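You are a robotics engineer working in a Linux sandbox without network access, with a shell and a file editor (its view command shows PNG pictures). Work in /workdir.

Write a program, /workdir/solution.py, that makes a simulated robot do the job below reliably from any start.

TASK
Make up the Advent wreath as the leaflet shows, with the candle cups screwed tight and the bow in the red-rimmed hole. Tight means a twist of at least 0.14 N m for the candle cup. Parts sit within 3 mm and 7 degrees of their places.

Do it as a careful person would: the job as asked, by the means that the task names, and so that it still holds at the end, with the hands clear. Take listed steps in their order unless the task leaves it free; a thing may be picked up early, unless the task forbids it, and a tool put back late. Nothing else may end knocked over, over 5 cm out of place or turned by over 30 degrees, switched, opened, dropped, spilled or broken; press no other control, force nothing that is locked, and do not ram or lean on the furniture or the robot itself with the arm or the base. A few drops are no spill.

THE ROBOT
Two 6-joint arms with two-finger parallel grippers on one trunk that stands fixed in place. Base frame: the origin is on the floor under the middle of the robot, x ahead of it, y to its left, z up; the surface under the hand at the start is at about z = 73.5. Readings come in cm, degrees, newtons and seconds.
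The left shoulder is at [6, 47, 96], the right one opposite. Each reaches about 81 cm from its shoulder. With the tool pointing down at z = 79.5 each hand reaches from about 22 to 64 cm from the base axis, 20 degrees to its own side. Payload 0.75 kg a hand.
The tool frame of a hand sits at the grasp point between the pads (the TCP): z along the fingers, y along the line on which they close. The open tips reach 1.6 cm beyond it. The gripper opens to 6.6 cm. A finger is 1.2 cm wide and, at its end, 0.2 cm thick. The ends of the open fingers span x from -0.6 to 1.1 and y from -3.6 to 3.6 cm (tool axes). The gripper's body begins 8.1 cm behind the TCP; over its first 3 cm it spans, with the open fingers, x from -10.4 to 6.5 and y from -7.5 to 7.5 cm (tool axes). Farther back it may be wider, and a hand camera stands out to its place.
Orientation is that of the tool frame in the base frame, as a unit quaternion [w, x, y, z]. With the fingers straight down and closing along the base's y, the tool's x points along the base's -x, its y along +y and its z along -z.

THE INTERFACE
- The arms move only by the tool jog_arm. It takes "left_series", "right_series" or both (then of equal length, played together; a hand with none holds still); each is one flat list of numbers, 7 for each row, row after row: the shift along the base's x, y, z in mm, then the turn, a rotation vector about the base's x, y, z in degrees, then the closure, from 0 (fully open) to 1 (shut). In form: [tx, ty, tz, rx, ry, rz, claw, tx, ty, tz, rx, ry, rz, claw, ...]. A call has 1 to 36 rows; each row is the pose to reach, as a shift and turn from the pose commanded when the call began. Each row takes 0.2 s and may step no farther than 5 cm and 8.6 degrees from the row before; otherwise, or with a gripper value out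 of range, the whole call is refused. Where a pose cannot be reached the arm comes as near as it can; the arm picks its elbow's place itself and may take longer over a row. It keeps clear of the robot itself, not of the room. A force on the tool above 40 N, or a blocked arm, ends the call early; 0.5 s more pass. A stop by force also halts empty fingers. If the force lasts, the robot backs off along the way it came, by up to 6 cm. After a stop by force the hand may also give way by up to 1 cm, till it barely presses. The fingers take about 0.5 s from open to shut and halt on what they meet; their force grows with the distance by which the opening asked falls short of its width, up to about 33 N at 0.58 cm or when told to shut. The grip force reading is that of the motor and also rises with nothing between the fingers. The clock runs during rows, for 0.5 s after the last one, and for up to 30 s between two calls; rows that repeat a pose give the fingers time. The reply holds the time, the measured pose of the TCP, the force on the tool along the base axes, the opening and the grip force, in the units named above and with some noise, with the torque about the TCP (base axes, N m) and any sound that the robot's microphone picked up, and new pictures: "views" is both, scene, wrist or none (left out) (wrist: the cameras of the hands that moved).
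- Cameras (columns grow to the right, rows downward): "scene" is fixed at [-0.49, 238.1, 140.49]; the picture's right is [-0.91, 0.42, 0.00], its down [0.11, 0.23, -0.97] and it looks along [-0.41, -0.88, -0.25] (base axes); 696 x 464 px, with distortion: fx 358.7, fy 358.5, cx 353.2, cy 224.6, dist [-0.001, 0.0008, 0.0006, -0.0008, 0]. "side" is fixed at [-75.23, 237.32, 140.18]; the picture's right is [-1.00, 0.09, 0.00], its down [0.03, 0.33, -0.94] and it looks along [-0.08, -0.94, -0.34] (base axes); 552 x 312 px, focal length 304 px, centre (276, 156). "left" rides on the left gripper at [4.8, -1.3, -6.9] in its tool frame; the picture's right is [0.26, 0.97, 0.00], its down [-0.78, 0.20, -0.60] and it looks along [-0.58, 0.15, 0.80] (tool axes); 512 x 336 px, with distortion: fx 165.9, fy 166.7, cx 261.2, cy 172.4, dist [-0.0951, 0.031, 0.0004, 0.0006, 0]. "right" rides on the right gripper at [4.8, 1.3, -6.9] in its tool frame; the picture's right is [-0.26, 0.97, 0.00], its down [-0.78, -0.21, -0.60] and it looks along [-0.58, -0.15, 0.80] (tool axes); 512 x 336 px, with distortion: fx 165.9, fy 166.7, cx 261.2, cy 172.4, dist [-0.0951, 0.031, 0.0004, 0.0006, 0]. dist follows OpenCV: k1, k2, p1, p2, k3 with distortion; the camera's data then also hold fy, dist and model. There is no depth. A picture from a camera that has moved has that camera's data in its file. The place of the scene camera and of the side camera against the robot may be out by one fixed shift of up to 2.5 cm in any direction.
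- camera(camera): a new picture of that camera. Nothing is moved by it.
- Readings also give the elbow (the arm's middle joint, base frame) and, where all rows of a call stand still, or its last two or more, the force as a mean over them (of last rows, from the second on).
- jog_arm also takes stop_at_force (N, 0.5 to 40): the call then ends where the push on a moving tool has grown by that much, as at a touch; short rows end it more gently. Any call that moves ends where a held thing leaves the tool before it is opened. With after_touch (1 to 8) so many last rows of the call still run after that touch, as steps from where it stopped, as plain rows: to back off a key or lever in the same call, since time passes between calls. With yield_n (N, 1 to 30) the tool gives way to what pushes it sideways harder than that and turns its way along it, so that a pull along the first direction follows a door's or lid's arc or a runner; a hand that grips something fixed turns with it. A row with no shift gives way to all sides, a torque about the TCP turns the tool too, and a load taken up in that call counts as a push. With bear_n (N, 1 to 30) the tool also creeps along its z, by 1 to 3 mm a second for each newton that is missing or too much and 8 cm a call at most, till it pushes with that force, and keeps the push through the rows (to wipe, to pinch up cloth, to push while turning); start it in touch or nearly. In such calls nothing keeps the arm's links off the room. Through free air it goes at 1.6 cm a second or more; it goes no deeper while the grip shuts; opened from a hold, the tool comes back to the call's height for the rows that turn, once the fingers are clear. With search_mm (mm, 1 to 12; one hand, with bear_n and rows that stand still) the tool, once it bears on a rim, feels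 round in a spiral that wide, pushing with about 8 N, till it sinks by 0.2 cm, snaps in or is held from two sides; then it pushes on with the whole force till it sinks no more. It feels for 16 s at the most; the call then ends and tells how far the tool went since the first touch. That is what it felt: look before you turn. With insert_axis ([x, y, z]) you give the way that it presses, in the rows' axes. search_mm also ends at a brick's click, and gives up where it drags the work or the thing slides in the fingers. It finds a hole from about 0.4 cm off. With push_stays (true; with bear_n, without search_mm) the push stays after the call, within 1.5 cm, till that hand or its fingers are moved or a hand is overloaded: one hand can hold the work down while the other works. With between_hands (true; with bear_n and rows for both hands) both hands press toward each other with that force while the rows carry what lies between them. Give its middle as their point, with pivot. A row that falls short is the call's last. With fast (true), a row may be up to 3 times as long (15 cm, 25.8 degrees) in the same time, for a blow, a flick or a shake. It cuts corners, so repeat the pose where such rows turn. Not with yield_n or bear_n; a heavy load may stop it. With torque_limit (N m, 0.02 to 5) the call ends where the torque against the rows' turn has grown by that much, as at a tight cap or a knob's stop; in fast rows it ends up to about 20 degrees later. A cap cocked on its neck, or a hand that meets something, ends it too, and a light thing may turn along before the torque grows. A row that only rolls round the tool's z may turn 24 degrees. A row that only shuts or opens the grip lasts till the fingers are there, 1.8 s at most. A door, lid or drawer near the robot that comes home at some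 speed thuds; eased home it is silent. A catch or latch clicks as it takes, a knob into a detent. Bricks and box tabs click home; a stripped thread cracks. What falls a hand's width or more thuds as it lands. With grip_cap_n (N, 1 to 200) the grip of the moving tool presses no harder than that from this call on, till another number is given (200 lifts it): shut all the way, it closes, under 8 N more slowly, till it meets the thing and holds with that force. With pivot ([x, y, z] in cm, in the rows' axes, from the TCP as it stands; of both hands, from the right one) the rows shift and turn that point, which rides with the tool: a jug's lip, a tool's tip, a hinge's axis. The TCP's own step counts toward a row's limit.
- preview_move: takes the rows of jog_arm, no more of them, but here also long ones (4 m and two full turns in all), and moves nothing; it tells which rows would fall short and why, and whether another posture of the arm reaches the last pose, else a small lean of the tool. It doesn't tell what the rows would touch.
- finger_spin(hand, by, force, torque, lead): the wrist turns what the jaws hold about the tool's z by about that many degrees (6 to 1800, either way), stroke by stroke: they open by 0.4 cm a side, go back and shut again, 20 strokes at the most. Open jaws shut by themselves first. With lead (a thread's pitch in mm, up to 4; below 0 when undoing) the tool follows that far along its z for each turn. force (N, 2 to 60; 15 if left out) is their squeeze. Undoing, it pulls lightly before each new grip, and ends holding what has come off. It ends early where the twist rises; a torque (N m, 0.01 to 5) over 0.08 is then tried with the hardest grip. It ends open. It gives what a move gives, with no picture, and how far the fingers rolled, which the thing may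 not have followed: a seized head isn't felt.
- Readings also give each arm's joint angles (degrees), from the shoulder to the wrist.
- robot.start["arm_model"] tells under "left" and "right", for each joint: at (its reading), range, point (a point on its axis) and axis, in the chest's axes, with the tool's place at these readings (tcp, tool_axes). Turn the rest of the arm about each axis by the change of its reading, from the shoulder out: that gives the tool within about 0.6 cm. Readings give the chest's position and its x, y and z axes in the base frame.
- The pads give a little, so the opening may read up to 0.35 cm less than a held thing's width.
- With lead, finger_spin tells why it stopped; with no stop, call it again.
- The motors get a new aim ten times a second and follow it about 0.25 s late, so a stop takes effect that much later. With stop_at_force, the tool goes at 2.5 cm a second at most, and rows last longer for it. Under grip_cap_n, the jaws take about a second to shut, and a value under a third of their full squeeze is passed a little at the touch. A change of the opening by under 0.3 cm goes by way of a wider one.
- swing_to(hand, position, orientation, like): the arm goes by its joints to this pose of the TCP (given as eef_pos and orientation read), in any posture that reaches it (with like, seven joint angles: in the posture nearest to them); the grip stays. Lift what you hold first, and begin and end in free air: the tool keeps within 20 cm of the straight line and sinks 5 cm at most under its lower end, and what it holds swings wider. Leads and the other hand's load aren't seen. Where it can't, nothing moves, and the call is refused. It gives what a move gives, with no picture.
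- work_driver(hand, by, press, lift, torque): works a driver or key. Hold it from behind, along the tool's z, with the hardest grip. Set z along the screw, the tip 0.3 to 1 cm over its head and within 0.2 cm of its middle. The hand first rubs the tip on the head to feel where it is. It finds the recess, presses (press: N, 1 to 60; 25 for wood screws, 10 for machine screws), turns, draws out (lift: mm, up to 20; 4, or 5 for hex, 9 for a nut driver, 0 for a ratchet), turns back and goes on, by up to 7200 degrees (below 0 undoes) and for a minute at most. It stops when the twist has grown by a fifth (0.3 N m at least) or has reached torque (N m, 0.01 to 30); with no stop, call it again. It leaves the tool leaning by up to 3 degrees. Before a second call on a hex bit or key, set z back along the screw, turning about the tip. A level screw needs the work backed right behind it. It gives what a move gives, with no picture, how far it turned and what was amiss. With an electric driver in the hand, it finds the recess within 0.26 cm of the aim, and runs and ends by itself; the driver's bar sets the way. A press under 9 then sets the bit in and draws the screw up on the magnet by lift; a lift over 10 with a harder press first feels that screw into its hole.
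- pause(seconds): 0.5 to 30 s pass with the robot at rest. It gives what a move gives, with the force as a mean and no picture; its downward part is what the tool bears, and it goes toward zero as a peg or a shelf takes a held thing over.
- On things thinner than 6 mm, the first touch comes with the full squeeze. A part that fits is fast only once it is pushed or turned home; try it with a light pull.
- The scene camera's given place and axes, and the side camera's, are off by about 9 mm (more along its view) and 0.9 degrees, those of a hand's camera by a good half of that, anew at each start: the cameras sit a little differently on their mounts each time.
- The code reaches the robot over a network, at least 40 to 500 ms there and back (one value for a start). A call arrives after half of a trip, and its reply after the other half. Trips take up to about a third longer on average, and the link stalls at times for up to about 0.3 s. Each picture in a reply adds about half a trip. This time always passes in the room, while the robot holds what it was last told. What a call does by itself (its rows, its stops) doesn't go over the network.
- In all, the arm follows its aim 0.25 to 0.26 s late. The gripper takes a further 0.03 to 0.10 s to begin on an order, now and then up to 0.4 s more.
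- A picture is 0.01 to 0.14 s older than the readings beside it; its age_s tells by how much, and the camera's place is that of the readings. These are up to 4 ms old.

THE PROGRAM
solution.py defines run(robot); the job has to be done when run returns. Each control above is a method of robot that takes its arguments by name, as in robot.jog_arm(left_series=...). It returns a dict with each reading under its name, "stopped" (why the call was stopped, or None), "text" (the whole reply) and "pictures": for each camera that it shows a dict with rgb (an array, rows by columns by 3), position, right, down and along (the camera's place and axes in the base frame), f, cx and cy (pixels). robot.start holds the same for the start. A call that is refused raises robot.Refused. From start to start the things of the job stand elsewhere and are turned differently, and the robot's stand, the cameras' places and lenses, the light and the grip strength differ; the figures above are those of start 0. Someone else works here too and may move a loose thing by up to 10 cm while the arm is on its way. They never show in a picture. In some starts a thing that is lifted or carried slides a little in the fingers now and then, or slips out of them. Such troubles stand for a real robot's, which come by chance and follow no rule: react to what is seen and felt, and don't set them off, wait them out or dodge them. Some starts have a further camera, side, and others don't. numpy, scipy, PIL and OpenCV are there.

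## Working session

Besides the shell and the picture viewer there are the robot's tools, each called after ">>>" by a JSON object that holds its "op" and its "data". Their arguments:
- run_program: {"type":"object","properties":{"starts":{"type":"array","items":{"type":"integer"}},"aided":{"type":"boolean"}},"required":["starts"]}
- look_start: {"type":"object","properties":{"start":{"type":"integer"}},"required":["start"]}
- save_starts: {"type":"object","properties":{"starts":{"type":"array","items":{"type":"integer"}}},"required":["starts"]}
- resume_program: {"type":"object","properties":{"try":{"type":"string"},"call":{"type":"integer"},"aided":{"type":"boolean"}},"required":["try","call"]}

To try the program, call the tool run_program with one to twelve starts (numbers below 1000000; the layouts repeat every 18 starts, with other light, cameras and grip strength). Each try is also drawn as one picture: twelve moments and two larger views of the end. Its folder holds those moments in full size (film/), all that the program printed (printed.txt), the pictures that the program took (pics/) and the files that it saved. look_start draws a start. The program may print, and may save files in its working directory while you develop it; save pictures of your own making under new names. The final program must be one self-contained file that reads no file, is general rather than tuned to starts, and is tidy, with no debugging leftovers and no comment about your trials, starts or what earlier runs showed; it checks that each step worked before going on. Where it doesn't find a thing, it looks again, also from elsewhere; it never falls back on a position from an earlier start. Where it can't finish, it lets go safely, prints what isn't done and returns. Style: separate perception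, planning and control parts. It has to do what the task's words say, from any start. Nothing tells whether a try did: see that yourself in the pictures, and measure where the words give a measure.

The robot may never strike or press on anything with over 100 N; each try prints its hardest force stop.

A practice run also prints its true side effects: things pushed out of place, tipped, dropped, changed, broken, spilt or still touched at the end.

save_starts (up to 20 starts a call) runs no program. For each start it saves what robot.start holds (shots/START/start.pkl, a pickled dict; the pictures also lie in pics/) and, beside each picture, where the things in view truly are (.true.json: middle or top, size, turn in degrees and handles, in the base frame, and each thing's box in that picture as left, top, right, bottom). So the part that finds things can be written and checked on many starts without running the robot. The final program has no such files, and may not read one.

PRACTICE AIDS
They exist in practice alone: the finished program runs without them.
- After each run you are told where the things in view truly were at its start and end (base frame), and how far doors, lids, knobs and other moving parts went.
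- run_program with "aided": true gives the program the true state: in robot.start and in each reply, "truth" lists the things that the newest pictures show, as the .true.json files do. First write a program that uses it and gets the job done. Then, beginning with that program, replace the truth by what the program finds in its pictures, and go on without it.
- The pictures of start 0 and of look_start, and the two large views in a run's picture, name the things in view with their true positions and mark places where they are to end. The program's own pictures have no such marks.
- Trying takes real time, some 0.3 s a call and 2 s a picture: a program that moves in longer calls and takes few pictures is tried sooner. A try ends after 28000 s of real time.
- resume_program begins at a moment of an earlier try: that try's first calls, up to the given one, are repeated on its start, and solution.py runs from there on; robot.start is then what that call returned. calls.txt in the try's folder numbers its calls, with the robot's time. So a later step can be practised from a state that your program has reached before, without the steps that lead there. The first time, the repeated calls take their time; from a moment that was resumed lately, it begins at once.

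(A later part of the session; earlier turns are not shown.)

```bash
cd /workdir; cat > dev/sc.py <<'E'
import re,sys,glob,numpy as np
def nums(l,k=1): return np.array(re.findall(r'\[([^\]]*)\]',l)[k].split(),float)
f3=lambda v:'%d,%d,%d'%tuple(np.round(10*v))
for f in sorted(glob.glob(f'/workdir/runs/{sys.argv[1]}*/dev.log')):
    seq=[]
    for l in open(f):
        w=l.split()
        if 'STEP' in l: s=w[2]
        if '  span ' in l: seq=['%s %s %s ln%.0f m%s'%(f.split('/')[-2][9:],w[0],s,float(l.split('lean')[1].split()[0]),f3(nums(l,2)))]; 
        if '  back ' in l: seq.append('b'+f3(nums(l)))
        if ' turned ' in l and float(w[2])>30: seq.append('E'+f3(nums(l)))
        if ('confirm' in l or 'TROUBLE' in l) and seq:
            print(*seq[:int(sys.argv[2])],'!!' if 'TROUBLE' in l else ''); seq=[]
E
python3 dev/sc.py 025 13 | cut -c1-150 | head -64
```

```text
18 [96] 8 ln6 m2,-1,-2 b2,0,4 b2,0,1 b0,1,0 E0,-2,-1 b0,0,0 E0,-5,-1 b-1,-1,1 E0,-3,0 b1,0,-2 b0,0,1 E2,-1,0 b0,0,0 
18 [174] 5 ln20 m2,-2,-2 b2,2,4 b0,0,3 b0,0,0 E0,1,-2 b0,0,0 E0,1,-2 b0,0,0 E1,1,-1 b0,0,0 E0,0,-1 b0,0,1 E0,1,0 
18 [273] 12 ln7 m1,-1,-5 b4,-13,-6 b7,-8,0 b5,-3,1 E4,-13,0 b0,-1,-1 E0,-6,-2 b-1,1,0 E-2,-3,-2 b1,0,1 E-1,-3,-1 b0,0,0 E-1,-2,-1 
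18 [368] 1 ln21 m-2,-1,0 b-5,7,0 b-4,0,0 b-1,-1,-1 E-3,-1,0 
19 [124] 8 ln25 m1,0,0 b-1,-15,-14 b-2,0,-2 b1,-2,0 E0,-1,0 !!
19 [140] 8 ln26 m0,0,1 b0,2,1 E3,-1,1 b-1,0,1 E1,-1,1 b0,0,0 E1,-1,1 b0,0,0 E2,-1,0 b0,0,0 E2,-2,0 b0,0,0 b0,-1,0 
19 [225] 5 ln11 m0,1,-4 !!
19 [234] 5 ln0 m0,0,0 b0,1,-1 E-1,-1,-2 b0,-1,1 E-1,0,0 b0,1,0 E0,-1,-1 b-1,-1,0 E-1,0,-1 b0,1,-1 E0,-1,-2 b1,0,-1 E0,-1,-1 
19 [314] 12 ln5 m0,1,0 b-4,-2,0 b-1,0,-1 E-1,3,-1 b0,0,0 E-1,2,-1 b-1,0,0 E0,1,-1 b1,0,0 E1,0,-1 b0,0,0 E0,0,-1 b0,-1,-1 
19 [389] 1 ln5 m1,2,-2 b2,-1,2 b1,0,0 E1,2,0 b0,0,0 E2,3,-1 b0,1,0 E1,3,-1 b0,-1,0 E1,2,-1 b0,1,0 E1,2,0 b0,-1,0 
20 [85] 8 ln5 m2,-1,-4 b-5,6,-4 b-3,2,-5 b-2,1,-5 b-1,-1,-4 b-1,0,0 b1,0,0 b0,-1,-2 b-1,0,0 !!
20 [192] 8 ln1 m0,0,-4 !!
20 [203] 8 ln0 m0,0,-3 b-1,0,-2 b0,0,-1 E-1,-1,-2 b1,1,2 b0,-2,-1 E1,1,-1 b1,-1,-3 b0,0,-1 E0,1,-2 b1,-1,-1 E-1,-1,-3 b-3,-2,-3 
20 [306] 5 ln6 m4,1,-4 b-2,-2,-6 b-2,1,-6 b-1,-1,0 E0,1,-1 b0,-1,1 E-2,2,0 b0,0,-2 E-2,3,-3 b0,-1,1 E-1,2,0 b0,1,1 E1,2,-1 
20 [388] 12 ln26 m-2,1,1 b4,-2,7 b0,1,2 E-2,1,0 b1,-1,1 E-2,0,-1 b0,0,0 E-2,0,-1 b0,0,0 E-1,0,-2 b-1,0,0 E0,0,-1 b0,0,0 
20 [451] 12 ln0 m0,0,-1 b-1,-1,-2 b0,0,0 
20 [499] 1 ln3 m2,1,-3 !!
20 [508] 1 ln0 m0,0,-1 b-1,-1,1 E-1,1,0 !!
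20 [522] 1 ln0 m0,0,0 b-1,0,0 E-1,-1,-1 b0,0,0 E-1,0,-1 b0,1,0 E0,0,-1 b0,0,0 E0,0,-1 b0,-1,1 E-1,1,0 b0,0,0 E0,0,0 
21 [118] 8 ln4 m2,1,-2 b1,-2,2 b1,0,3 b1,0,-2 E0,-2,-1 b-2,-1,-2 b2,1,6 b0,-1,-2 E0,-2,-2 b-1,0,-1 E2,0,-2 b-1,0,-2 b1,0,2 
21 [206] 5 ln4 m1,-1,-2 b0,-1,4 b1,1,2 b-1,0,0 E2,2,-1 b-1,0,-1 E1,2,-1 b0,-1,0 E0,1,0 b1,0,1 E-1,0,0 b0,0,0 E-2,1,-1 
21 [359] 12 ln15 m0,-2,-1 b0,0,2 b0,1,1 E3,-3,1 b-1,-1,0 E1,-3,-1 b0,0,0 E0,-2,-1 b0,-1,1 E-1,-1,-1 b0,0,0 E-1,-1,-2 b0,0,0 
21 [446] 1 ln13 m-2,2,-1 b3,0,1 b1,0,1 E-1,-2,1 b-1,0,-1 E0,0,-1 b0,1,1 E0,0,0 b0,-1,0 E0,0,0 b0,0,0 E0,0,0 b0,0,1 
21 [508] 1 ln0 m0,0,-1 b1,0,0 
22 [92] 8 ln19 m-1,-1,1 b4,-2,5 b0,0,1 E2,-3,0 b1,-1,1 E2,-2,-1 b1,-1,0 E2,-2,-1 b-1,0,-1 E3,-4,-1 b-1,1,0 E3,-4,-1 b-1,0,-1 !!
22 [155] 8 ln18 m0,0,1 b0,0,1 E0,0,0 b0,0,0 E-1,0,-1 b-1,0,2 b1,0,0 E0,0,-1 b-1,0,0 E0,0,-2 b0,-1,0 b3,-4,-5 b1,-3,-4 !!
22 [200] 8 ln26 m0,0,0 b0,0,1 E1,0,0 b0,0,0 E-6,1,0 b2,-1,0 b-2,1,1 b0,1,1 E4,0,0 b1,-1,0 b1,-1,-1 b1,-2,4 b1,0,0 !!
22 [275] 8 ln26 m0,0,-1 b1,0,-1 b-2,-4,7 b0,0,0 b0,1,2 b0,0,0 b-1,0,-1 b1,0,1 b-1,0,0 
22 [349] 5 ln5 m1,0,-2 b1,1,-3 b0,0,-1 E-1,0,-2 b0,0,0 E0,0,-1 b0,1,-1 E0,0,-1 b0,-1,0 E-2,2,-2 b-1,0,2 b0,1,-1 E-1,0,-2 
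22 [481] 12 ln21 m0,-3,-1 b-4,-4,-1 b-1,0,0 E1,0,1 b0,0,0 E1,-1,0 b0,0,1 E1,-1,1 b0,0,-1 E0,0,0 b0,0,0 E-1,0,1 b0,0,1 
22 [564] 1 ln4 m1,-1,-1 b10,3,-2 b2,0,0 b1,1,-1 E1,-2,-1 b0,0,1 E0,-1,0 b-1,0,0 E0,0,-1 b1,0,0 E0,-1,-1 b0,-1,0 E0,0,0 
23 [88] 8 ln3 m0,-2,-1 b2,-2,4 b0,-1,0 E0,0,1 b1,0,1 E0,-1,0 b0,0,0 E0,0,0 b2,0,1 E-1,-3,0 b-1,1,-1 E0,-1,-1 b1,0,1 
23 [175] 5 ln10 m1,0,-2 b-2,-3,4 b-1,-2,1 b1,0,1 E1,0,0 b-1,0,-1 E0,3,-1 b0,0,0 E0,1,0 b1,0,0 E0,1,0 b-1,0,0 E0,2,-1 
23 [257] 12 ln12 m0,-3,-1 b3,0,5 b0,1,2 E0,0,2 b1,0,0 E-2,0,0 b0,0,-1 E-2,-1,-1 b0,0,0 E-3,-1,0 b-1,0,0 E-2,0,1 b1,-1,0 
23 [357] 1 ln11 m1,1,-1 b-2,-2,3 b0,0,2 E1,1,1 b0,0,0 E1,2,-1 b0,-1,2 E1,1,1 b0,2,-1 b0,-1,0 E1,1,0 b0,0,-1 E1,0,-1 
24 [115] 8 ln4 m-1,1,-2 b3,-3,4 b1,-1,2 b0,-1,-2 E-1,-2,-2 b0,1,3 b0,0,-2 E-2,-2,-3 b0,0,0 E-1,-2,-2 b1,0,0 E-1,-1,-2 b0,0,2 
24 [306] 5 ln3 m3,2,-4 b-2,-3,4 b0,-1,1 E0,2,0 b-1,0,0 E0,2,-1 b0,0,-1 E-1,2,-2 b0,0,0 b0,1,0 E0,1,-1 b1,0,1 E-1,2,0 
24 [413] 12 ln6 m4,4,-3 b0,6,-5 b0,0,-2 E0,0,-2 b-1,0,-1 E0,0,-2 b0,0,1 E-1,0,0 b0,1,0 E-1,0,-1 b0,0,0 E-1,0,-1 b0,0,0 
24 [491] 1 ln4 m0,0,-3 b0,-2,0 b-1,0,1 E1,1,0 b0,0,-1 E1,0,-1 b-1,0,1 E1,1,0 b1,0,0 E1,0,-1 b-1,0,0 E1,1,0 b0,0,0 
25 [127] 8 ln12 m-1,0,-2 b2,-2,6 b1,-1,2 b1,0,-2 E-3,1,-2 b-1,0,0 E-2,0,0 b1,-1,0 E-1,1,-1 b0,0,-1 E-2,0,-2 b0,0,1 E-2,0,-1 
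25 [206] 5 ln2 m2,-1,0 b2,-2,6 b0,1,-3 b0,0,0 E0,1,-1 b0,0,0 E0,1,0 b-1,0,1 E0,1,1 b2,-1,7 b-1,1,-3 b0,-1,0 E0,2,0 
25 [290] 12 ln15 m-1,-1,-2 b0,-1,6 b0,0,0 E-2,-1,1 b0,0,0 E-2,-2,0 b0,-1,1 E-2,-2,1 b0,0,0 E-3,-2,0 b0,1,0 E-3,-2,0 b1,1,-1 !!
25 [358] 12 ln0 m0,0,-1 b-1,0,0 E0,1,0 b1,0,-1 E0,1,-1 b-1,-1,-1 
25 [405] 1 ln5 m1,0,-3 b-7,-5,-3 b-2,0,-3 b0,0,-1 E0,1,-2 b0,-1,-1 E0,5,-1 b-1,0,0 E0,4,-1 b5,8,-4 b1,2,-1 b0,0,-2 E1,5,0 
25 [606] 1 ln0 m0,0,-1 b1,0,-1 
26 [87] 8 ln4 m0,-2,-4 b0,1,5 b0,0,0 E1,-1,0 b0,-1,0 E1,-1,0 b0,0,0 E1,-1,0 b0,1,0 E0,-1,0 b1,0,-1 E-1,-2,-1 b-1,-1,0 
26 [183] 5 ln2 m0,4,-1 b-2,-1,-4 b0,0,1 E-1,2,0 b0,0,-1 E-1,2,-3 b0,0,-2 b1,-1,3 b1,0,2 E-1,2,0 b-1,1,-4 b0,0,3 b0,0,-4 
26 [281] 12 ln15 m-1,0,-1 b-1,-1,5 b-1,-1,1 E-1,0,1 b1,0,0 E-2,-1,0 b0,0,1 b0,1,0 E-2,0,0 b0,-1,0 E-3,-2,0 b0,1,0 E-2,-1,-1 
26 [409] 1 ln7 m0,0,-1 b-7,0,-3 b-3,-1,-3 b-2,1,1 E1,2,0 b-1,0,-1 E1,1,-2 b1,0,0 E0,0,-1 b0,-1,0 E1,0,-2 b0,0,0 E0,0,-1 
27 [116] 8 ln5 m-2,1,-2 b3,-2,5 b0,-2,0 b1,0,1 E0,-2,-1 b-1,1,0 E0,0,-1 b-1,0,0 E0,-1,-1 b0,0,-1 E-1,-2,-2 b1,0,0 E-1,-2,-1 
27 [197] 5 ln5 m2,-1,4 b-2,-4,4 b-1,0,0 E0,-2,1 b0,0,0 E-1,0,-1 b1,0,2 b-1,0,0 E-1,0,-1 b1,1,1 E0,-1,0 b0,0,-1 E0,-1,-1 
27 [295] 12 ln7 m1,0,-2 b2,2,1 b1,0,0 E1,-1,-1 b0,1,1 E1,0,0 b-1,0,0 E0,1,-1 b-1,0,-1 E0,0,-1 b1,0,0 E0,0,-1 b-1,0,0 
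27 [407] 1 ln15 m0,0,3 b2,1,-4 b-1,2,-4 b0,0,-1 E-1,0,-1 b1,-1,-1 E-1,1,-2 b-2,1,0 b0,0,0 E0,1,-1 b1,-2,0 E-2,0,-1 b0,2,-1 
28 [90] 8 ln9 m2,0,-3 b3,1,5 b2,0,0 E2,-2,-1 b0,0,1 E2,-2,1 b0,-1,-1 E0,-1,-2 b2,1,0 E2,-2,0 b0,1,0 E2,-2,0 b-1,-1,0 
28 [191] 5 ln4 m1,0,-3 b-1,-1,-5 b0,2,-3 b0,0,0 E0,1,-1 b-3,0,-4 b2,0,0 E-2,2,-1 b1,-1,2 b0,0,0 E-2,2,-1 b0,0,0 E0,1,-1 
28 [393] 12 ln1 m1,0,-3 b0,0,4 b-1,0,-1 E0,2,-1 b-1,1,-1 E0,1,-1 b0,0,1 E0,0,0 b0,-1,0 E0,2,-1 b0,0,0 E0,1,-1 b0,1,1 
28 [470] 1 ln1 m0,-1,-2 b8,11,-5 b-1,2,-4 b2,0,2 E0,-2,1 b1,1,-1 b-1,0,1 E0,-1,1 b0,-1,-1 E0,1,-1 b0,0,0 E0,0,0 b0,0,-1 
30 [95] 8 ln23 m0,1,0 b1,-1,6 b1,0,1 E1,1,1 b0,1,0 E2,0,1 b0,0,0 E0,-1,0 b0,-1,1 E0,-1,1 b0,0,0 E1,-2,0 b0,0,-1 
30 [306] 5 ln7 m0,1,-3 b-20,-6,-9 b-4,-1,-2 b-2,-1,1 E0,3,0 b0,0,-2 E1,1,-2 b1,0,0 E1,0,0 b0,0,1 E1,1,0 b0,1,-1 E1,1,-1 
30 [385] 12 ln5 m2,2,-3 b-5,3,-6 b-1,2,-5 b-1,2,-3 E-2,4,-3 b0,1,-2 b0,1,0 E1,2,-1 b1,-2,1 b0,-1,1 E1,1,0 b2,1,2 b-1,-1,0 !!
30 [453] 12 ln0 m0,0,-1 b-1,0,-2 b0,0,2 
30 [482] 1 ln0 m0,-1,-2 b2,-1,-1 b1,-1,1 E0,-2,0 b0,0,0 E0,-1,0 b1,1,0 E-1,0,-1 b-2,2,-1 b-1,0,-2 E-1,3,-2 b1,-1,2 b1,-2,2 
```

```bash
cd /workdir; ls; wc -l src/*
```

```text
dev
pics
runs
shots
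solution.py
src
start0
view
   227 src/10_geometry.py
   173 src/20_shapes.py
   234 src/30_calibration.py
   365 src/40_perception.py
   119 src/45_world.py
   348 src/50_planning.py
   373 src/60_control.py
   571 src/70_task.py
  2410 total
```

```bash
cd /workdir; cat src/60_control.py
```

```text
# ======================================================================
# Control: moving the arms in true coordinates
# ======================================================================

class Trouble(Exception):
    """Something went otherwise than planned, and the step has to begin afresh."""


class Arms:
    """Turns true joint paths into rows, allowing for zero errors, sag and the joints' dead band."""

    SAG = np.array([0.17, 0.15])
    DEAD_BAND = np.array([0.27, 0.12, 0.38, 0.12, 0.12, 0.25])
    LOADED_BAND = 0.085
    ROWS = 36

    def __init__(self, robot, kinematics, calibration):
        self.robot, self.kinematics, self.calibration = robot, kinematics, calibration
        self.reply = robot.start
        self.aim = {side: self.reading(side) - self.sag(side, self.reading(side)) for side in SIDES}
        self.claw = dict.fromkeys(SIDES, 0.0)
        self.held = dict.fromkeys(SIDES)

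    def reading(self, side):
        """Joint readings, sharpened by the finer reading of the tool's place."""
        q = np.array(self.reply[side + "_joint angles"], float)[Kinematics.MOVING]
        place, _, pivots, spins = self.kinematics[side].chain(q)
        jacobian = np.cross(spins, place - pivots).T * RAD
        miss = np.array(self.reply[side + "_eef_pos"]) - place
        return q + jacobian.T @ np.linalg.solve(jacobian @ jacobian.T + 0.1 * np.eye(3), miss)

    def joints(self, side):
        q = self.reading(side)
        return q + self.calibration.joint_error(side, q)

    def pose(self, side):
        return self.kinematics[side].forward(self.joints(side))

    def gap(self, side):
        return self.reply[side + "_finger_gap"]

    def coming_gap(self, side):
        return self.gap(side) if self.claw[side] == 1 else OPEN * (1 - self.claw[side])

    def slipped(self, side):
        return self.held[side] is not None and self.gap(side) < 0.55 * width_of(self.held[side].kind)

    def force(self, side):  # dev
        return np.array(self.reply[side + "_wrist_force"])  # dev

    def sag(self, side, q):
        return np.r_[0, self.SAG * self.kinematics[side].load(q), 0, 0, 0]

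    def dead_band(self, side, q):
        return self.DEAD_BAND + np.r_[0, self.LOADED_BAND * abs(self.kinematics[side].load(q)[0]), 0, 0, 0, 0]

    def resync(self, side):
        """Bring the idea of the commanded joints within the dead band of where the arm rests."""
        q = self.reading(side)
        rest, room = q - self.sag(side, q), self.dead_band(side, q) + 0.1
        self.aim[side] = np.clip(self.aim[side], rest - room, rest + room)

    def views(self):
        pictures = self.reply["pictures"]
        return {side: self.calibration.adopt(View(pictures[side], side, self.reading(side), self.gap(side)))
                for side in SIDES if side in pictures}

    def look(self, sides):
        """Pictures from some hands, once they stand still."""
        still = {side + "_series": 2 * ([0.0] * 6 + [self.claw[side]]) for side in sides}
        self.reply = self.robot.jog_arm(**still, views="wrist")
        return self.views()

    def commands(self, side, path):
        """Commanded joints that bring the true joints along a path."""
        q = self.reading(side)
        play = self.aim[side] - q + self.sag(side, q)
        commands = []
        for true in path:
            wanted = true - self.calibration.joint_error(side, true)
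            step = wanted - q
            share = np.clip(np.abs(step) / 0.08, 0, 1)
            play = play + share * (np.sign(step) * self.dead_band(side, wanted) - play)
            q = wanted
            commands.append(q - self.sag(side, q) + play)
        return commands

    def subdivide(self, side, commands, pace):
        """Add commands in between so that no row is longer than the pace allows."""
        forward = self.kinematics[side].forward
        dense, previous = [], self.aim[side]
        for q in commands:
            fine = np.linspace(previous, q, 2 + int(np.abs(q - previous).max() / 2))
            poses = [forward(point) for point in fine]
            cost = np.cumsum([0] + [max(norm(b[0] - a[0]) / 4.5, norm(turn_vector(b[1] @ a[1].T)) / 7.8,
                                        np.abs(fine[1] - fine[0]).max() / 10) / pace
                                    for a, b in zip(poses, poses[1:])]) + 1e-6 * np.arange(len(fine))
            shares = np.interp(np.linspace(0, cost[-1], 1 + int(np.ceil(cost[-1])))[1:], cost,
                               np.linspace(0, 1, len(fine)))
            dense += [previous + share * (q - previous) for share in shares]
            previous = q
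        return dense

    def send(self, side, commands, picture=False, **options):
        """Play commanded joints as rows. Returns False if they were stopped."""
        forward = self.kinematics[side].forward
        for first in range(0, len(commands), self.ROWS):
            chunk = commands[first:first + self.ROWS]
            origin, axes = forward(self.aim[side])
            series = [float(value) for place, turned in map(forward, chunk)
                      for value in (*(10 * (place - origin)), *turn_vector(turned @ axes.T), self.claw[side])]
            if picture and first + self.ROWS >= len(commands):
                options["views"] = "wrist"
            self.reply = self.robot.jog_arm(**{side + "_series": series}, **options)
            self.aim[side] = chunk[-1]
            if self.reply["stopped"]:
                self.resync(side)
                return False
        return True

    def follow(self, side, path, pace=1.0, settle=1, learn=0.5, **options):
        """Run a true joint path; in free air, learn from where it ends. Returns False if it was stopped."""
        commands = self.subdivide(side, self.commands(side, path), pace)
        if not self.send(side, commands + commands[-1:] * settle, **options):
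            return False
        self.aim[side] = self.aim[side] - learn * np.clip(path[-1] - self.joints(side), -1.5, 1.5)
        return True

    def line(self, side, place, axes=None, step=1.5):
        """True joint path along a straight line from the present pose, or None if it leaves the reach."""
        origin, start = self.pose(side)
        spin = np.zeros(3) if axes is None else turn_vector(axes @ start.T)
        count = int(np.ceil(max(norm(place - origin) / step, norm(spin) / 6, 1e-3)))
        path, previous = [], self.joints(side)
        for share in np.arange(1, count + 1) / count:
            previous = self.kinematics[side].inverse(origin + share * (place - origin), turn(share * spin) @ start,
                                                     previous)
            if previous is None:
                return None
            path.append(previous)
        return path

    def point(self, side, local):
        place, axes = self.pose(side)
        return place + axes @ local

    def nudge(self, side, shift=(0, 0, 0), spin=(0, 0, 0), rows=1, hold=0, **options):
        """Plain rows from the commanded pose, for work in contact."""
        shift, spin = np.asarray(shift, float), np.asarray(spin, float)
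        shares = np.minimum(np.arange(1, rows + hold + 1) / rows, 1)
        series = [float(value) for share in shares for value in (*(10 * share * shift), *(share * spin),
                                                                  self.claw[side])]
        place, axes = self.kinematics[side].forward(self.aim[side])
        aim = self.kinematics[side].inverse(place + shift, turn(spin) @ axes, self.aim[side])
        if aim is not None:
            self.aim[side] = aim
        self.reply = self.robot.jog_arm(**{side + "_series": series}, **options)
        if self.reply["stopped"] or "bear_n" in options:
            self.resync(side)
        return self.reply

    def set_gap(self, side, gap, hold=1, **options):
        self.claw[side] = float(np.clip(1 - gap / OPEN, 0, 1))
        return self.nudge(side, hold=hold, **options)

    def slide(self, side, shift, pace=0.4, **options):
        """Shift the tool along a straight line. Returns False if it can't or was stopped."""
        path = self.line(side, self.pose(side)[0] + shift)
        return path is not None and self.follow(side, path, pace, **options)

    def lower(self, side, local, depth, lag):
        """Go down in small steps till a point has sunk by a depth or trails its command by a lag. Returns how far."""
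        start, asked, sunk = self.point(side, local)[2], 0.0, 0.0
        while sunk < depth and asked - sunk < lag:
            self.nudge(side, -0.25 * UP, rows=2)
            asked, sunk = asked + 0.25, start - self.point(side, local)[2]
            trace("      lower", asked, round(sunk, 2), self.point(side, local), self.force(side), self.gap(side))  # dev
        return sunk


class Plumb:
    """Lands a held part's foot on a spot. Each joint always arrives from one side, so errors repeat and are learnt."""

    BACK_OFF = np.array([0.5, 0.4, 0.5, 0.7, 0.5, 0.7])

    def __init__(self, arms, side, axes):
        self.arms, self.side, self.axes = arms, side, axes
        self.error, self.rehearsals = np.zeros(3), 0
        place, _, pivots, spins = arms.kinematics[side].chain(arms.joints(side))
        rising = np.linalg.solve(np.vstack([np.cross(spins, place - pivots).T, spins.T]), np.r_[UP, 0, 0, 0])
        self.back_off = np.copysign(self.BACK_OFF, rising)

    def foot(self):
        return self.arms.point(self.side, self.arms.held[self.side].foot)

    def down(self, goal, run):
        """Postures that bring the foot straight down onto a goal."""
        place, q = goal - self.error - self.axes @ self.arms.held[self.side].foot, self.arms.joints(self.side)
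        path = [self.arms.kinematics[self.side].inverse(place + height * UP, self.axes, q)
                for height in np.linspace(run, 0, 1 + int(np.ceil(run / 0.3)))]
        if any(posture is None for posture in path):
            raise Trouble("out of reach")
        return path

    def land(self, goal, run):
        """Rise, back off and come down the last run to a goal. Returns how far from it the foot ends."""
        arms, side = self.arms, self.side
        rise = arms.line(side, arms.pose(side)[0] + max(goal[2] + run - self.foot()[2], 0.1) * UP, step=0.7) or []
        path = self.down(goal, run)
        if not arms.follow(side, rise + 2 * [path[0] + self.back_off] + path, learn=0):
            raise Trouble(arms.reply["stopped"])
        return self.foot() - goal

    def rehearse(self, goal, run):
        miss = self.land(goal, run)
        self.rehearsals += 1
        self.error += miss * max(0.6, 1 / self.rehearsals)
        return miss

    def sway(self, depth, width):
        """Go on down by a depth while the last joint, which has least play, swings the foot to and fro."""
        arms, side = self.arms, self.side
        place, axes = arms.kinematics[side].forward(arms.aim[side])
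        low = arms.kinematics[side].inverse(place - depth * UP, axes, arms.aim[side])
        if low is None:
            raise Trouble("out of reach")
        rows = np.arange(1, 19)
        commands = np.linspace(arms.aim[side], low, len(rows) + 1)[1:]
        swing = min(width / max(abs(arms.held[side].foot[0]), 0.3) / RAD, 8.5)
        commands[:, 5] += swing * np.minimum(1, np.minimum(rows / 3, (19 - rows) / 6)) * np.sin(rows * np.pi / 3)
        if not arms.send(side, [*commands, low]):
            raise Trouble(arms.reply["stopped"])

    def feel(self):
        """Bear down lightly and feel round for the way in."""
        self.arms.nudge(self.side, rows=2, bear_n=4, search_mm=4, insert_axis=[0, 0, -1])

    def enter(self, mouth):
        """Lower the foot into a mouth, and on till it is home. Returns False if it stands on the rim instead."""
        kind = self.arms.held[self.side].kind
        for _ in range(3):
            miss = self.rehearse(mouth + 0.25 * UP, 1.5)
            trace("    dry", 10 * miss)  # dev
            if norm(miss) < 0.1:
                break
        self.land(mouth - 0.3 * UP, 2.05)
        trace("    landed", 10 * (self.foot() - mouth) @ frame(UP, self.axes[:, 1]), self.arms.force(self.side))  # dev
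        if kind == "cup":
            self.feel()
            trace("    felt", 10 * (self.foot() - mouth), said(self.arms.reply))  # dev
            return self.foot()[2] < mouth[2] - 0.33
        for depth, width, least in ((0.25, 0.45, 0.35), (0.8, 0.2, 0.85)):
            self.sway(depth, width)
            trace("    swayed", 10 * (self.foot() - mouth) @ frame(UP, self.axes[:, 1]), self.arms.force(self.side))  # dev
            if self.foot()[2] > mouth[2] - least:
                return False
        home = mouth[2] - HANDLING[kind].depth + (0.3 if kind in PICKS else -0.1)
        for _ in range(3):
            if self.foot()[2] > home + 0.15:
                self.sway(min(self.foot()[2] - home, 0.6), 0.1)
                trace("    in", 10 * (self.foot() - mouth) @ frame(UP, self.axes[:, 1]), self.arms.force(self.side))  # dev
        return True


class Screwing:
    """Turns a cup clockwise stroke by stroke, learning to keep the fingers on its axis."""

    RUN_IN, RISE, PUSH = 8.0, 0.5, 0.2
    # Twists (N m) over that of turning freely: still loose, suspect, tight enough with a margin, and tight for certain.
    LOOSE, SUSPECT, TIGHT, FIRM = 0.08, 0.1, 0.2, 0.26

    def __init__(self, arms, side, pivot, span):
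        self.arms, self.side, self.pivot = arms, side, pivot
        self.axes = arms.pose(side)[1]
        self.ends = np.array([span[0], span[1] - self.RUN_IN])
        self.errors = np.zeros((2, 3))
        self.free, self.turned = [], 0.0

    def angle(self):
        return turn_vector(self.arms.pose(self.side)[1] @ self.axes.T)[2]

    def miss(self):
        return self.arms.point(self.side, CUP_PAD) - self.pivot

    def twist(self):
        """The torque of the wrist's last joint, its own friction included."""
        return -np.dot(self.arms.reply[self.side + "_wrist_torque"], self.arms.pose(self.side)[1][:, 2])

    def path(self, angles, heights, step):
        """Postures through some angles and heights."""
        stations = np.r_[0, np.cumsum(np.maximum(np.ceil(np.abs(np.diff(angles)) / step), 1))]
        path, q = [], self.arms.joints(self.side)
        for station in np.arange(stations[-1]) + 1:
            angle, height = np.interp(station, stations, angles), np.interp(station, stations, heights)
            error = [np.interp(angle, self.ends, column) for column in self.errors.T]
            axes = about_z(angle) @ self.axes
            q = self.arms.kinematics[self.side].inverse(self.pivot + height * UP - error - axes @ CUP_PAD, axes, q)
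            if q is None:
                raise Trouble("out of reach")
            path.append(q)
        return path

    def wind_back(self):
        """Let go, swing back, and grip anew."""
        arms, side, start = self.arms, self.side, self.ends[1]
        arms.set_gap(side, opening("cup"), hold=0)
        for _ in range(3):
            now = self.angle()
            path = self.path([now, now, start + self.RUN_IN, start], [0, self.RISE, self.RISE, 0], 7.5)
            path.insert(-2, path[-3])
            if not arms.follow(side, path, learn=0):
                raise Trouble(arms.reply["stopped"])
            miss = self.miss()
            self.errors += 0.8 * miss
            trace("      back", miss, arms.force(side))  # dev
            if norm(miss) < 0.2:
                break
        self.free = self.free or [self.twist()]
        arms.set_gap(side, 0, hold=0, grip_cap_n=40)
        if not 0.8 < arms.gap(side) / width_of("cup") < 1.2:
            raise Trouble("the fingers missed the cup")

    def excess(self):
        return self.twist() - np.median(self.free)

    def turn(self, most, step=4.0, **options):
        """Turn on by an angle, or to the end of the stroke. Returns False if that was stopped."""
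        arms, side, start = self.arms, self.side, self.angle()
        path = self.path([start, max(self.ends[0], start - most)], [-self.PUSH / 2, -self.PUSH / (1 + (most < 20))], step)
        ran = arms.follow(side, path, settle=0, learn=0, **options)
        if ran and most > 90:
            self.errors[0, :2] += 0.6 * self.miss()[:2]
        self.turned += start - self.angle()
        trace("    turned %d %d" % (start - self.angle(), self.turned), ran, "twist %.2f excess %.2f" % (self.twist(), self.excess()), self.miss(), arms.gap(side))  # dev
        return ran

    def stroke(self):
        """One stroke, begun gently. Returns whether the cup turned freely all the way."""
        self.wind_back()
        for most, torque in ((12, 0.3), (360, 0.12)):
            if not self.turn(most, torque_limit=torque) or self.excess() > self.SUSPECT + 0.1 * (len(self.free) < 3):
                return False
            self.free.append(self.twist())
        return True

    def creep(self):
        """Turn in small steps. Returns the twist that the cup bore at the end."""
        twists = []
        while len(twists) < 10:
            if self.angle() < self.ends[0] + 4:
                self.wind_back()
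            self.turn(4, 2)
            twists.append(self.excess())
            if len(twists) >= 2 and min(twists[-2:]) > self.FIRM:
                return min(twists[-2:])
            if len(twists) >= 3 and np.mean(twists[-3:]) > self.TIGHT or len(twists) >= 4 and np.mean(twists[-4:]) < self.LOOSE:
                break
        return np.mean(twists[-3:])

    def tighten(self):
        """Screw the cup down. Returns whether it got tight."""
        slips = []
        while self.turned < 1700:
            if self.stroke():
                continue
            twist = self.creep()
            trace("    crept", twist, len(self.free), np.median(self.free))  # dev
            slips += [twist] * bool(twist > self.LOOSE + 0.04)
            if twist > self.TIGHT or len(slips) >= 3 and np.mean(slips[-3:]) > 0.15:
                return True
        return False
```

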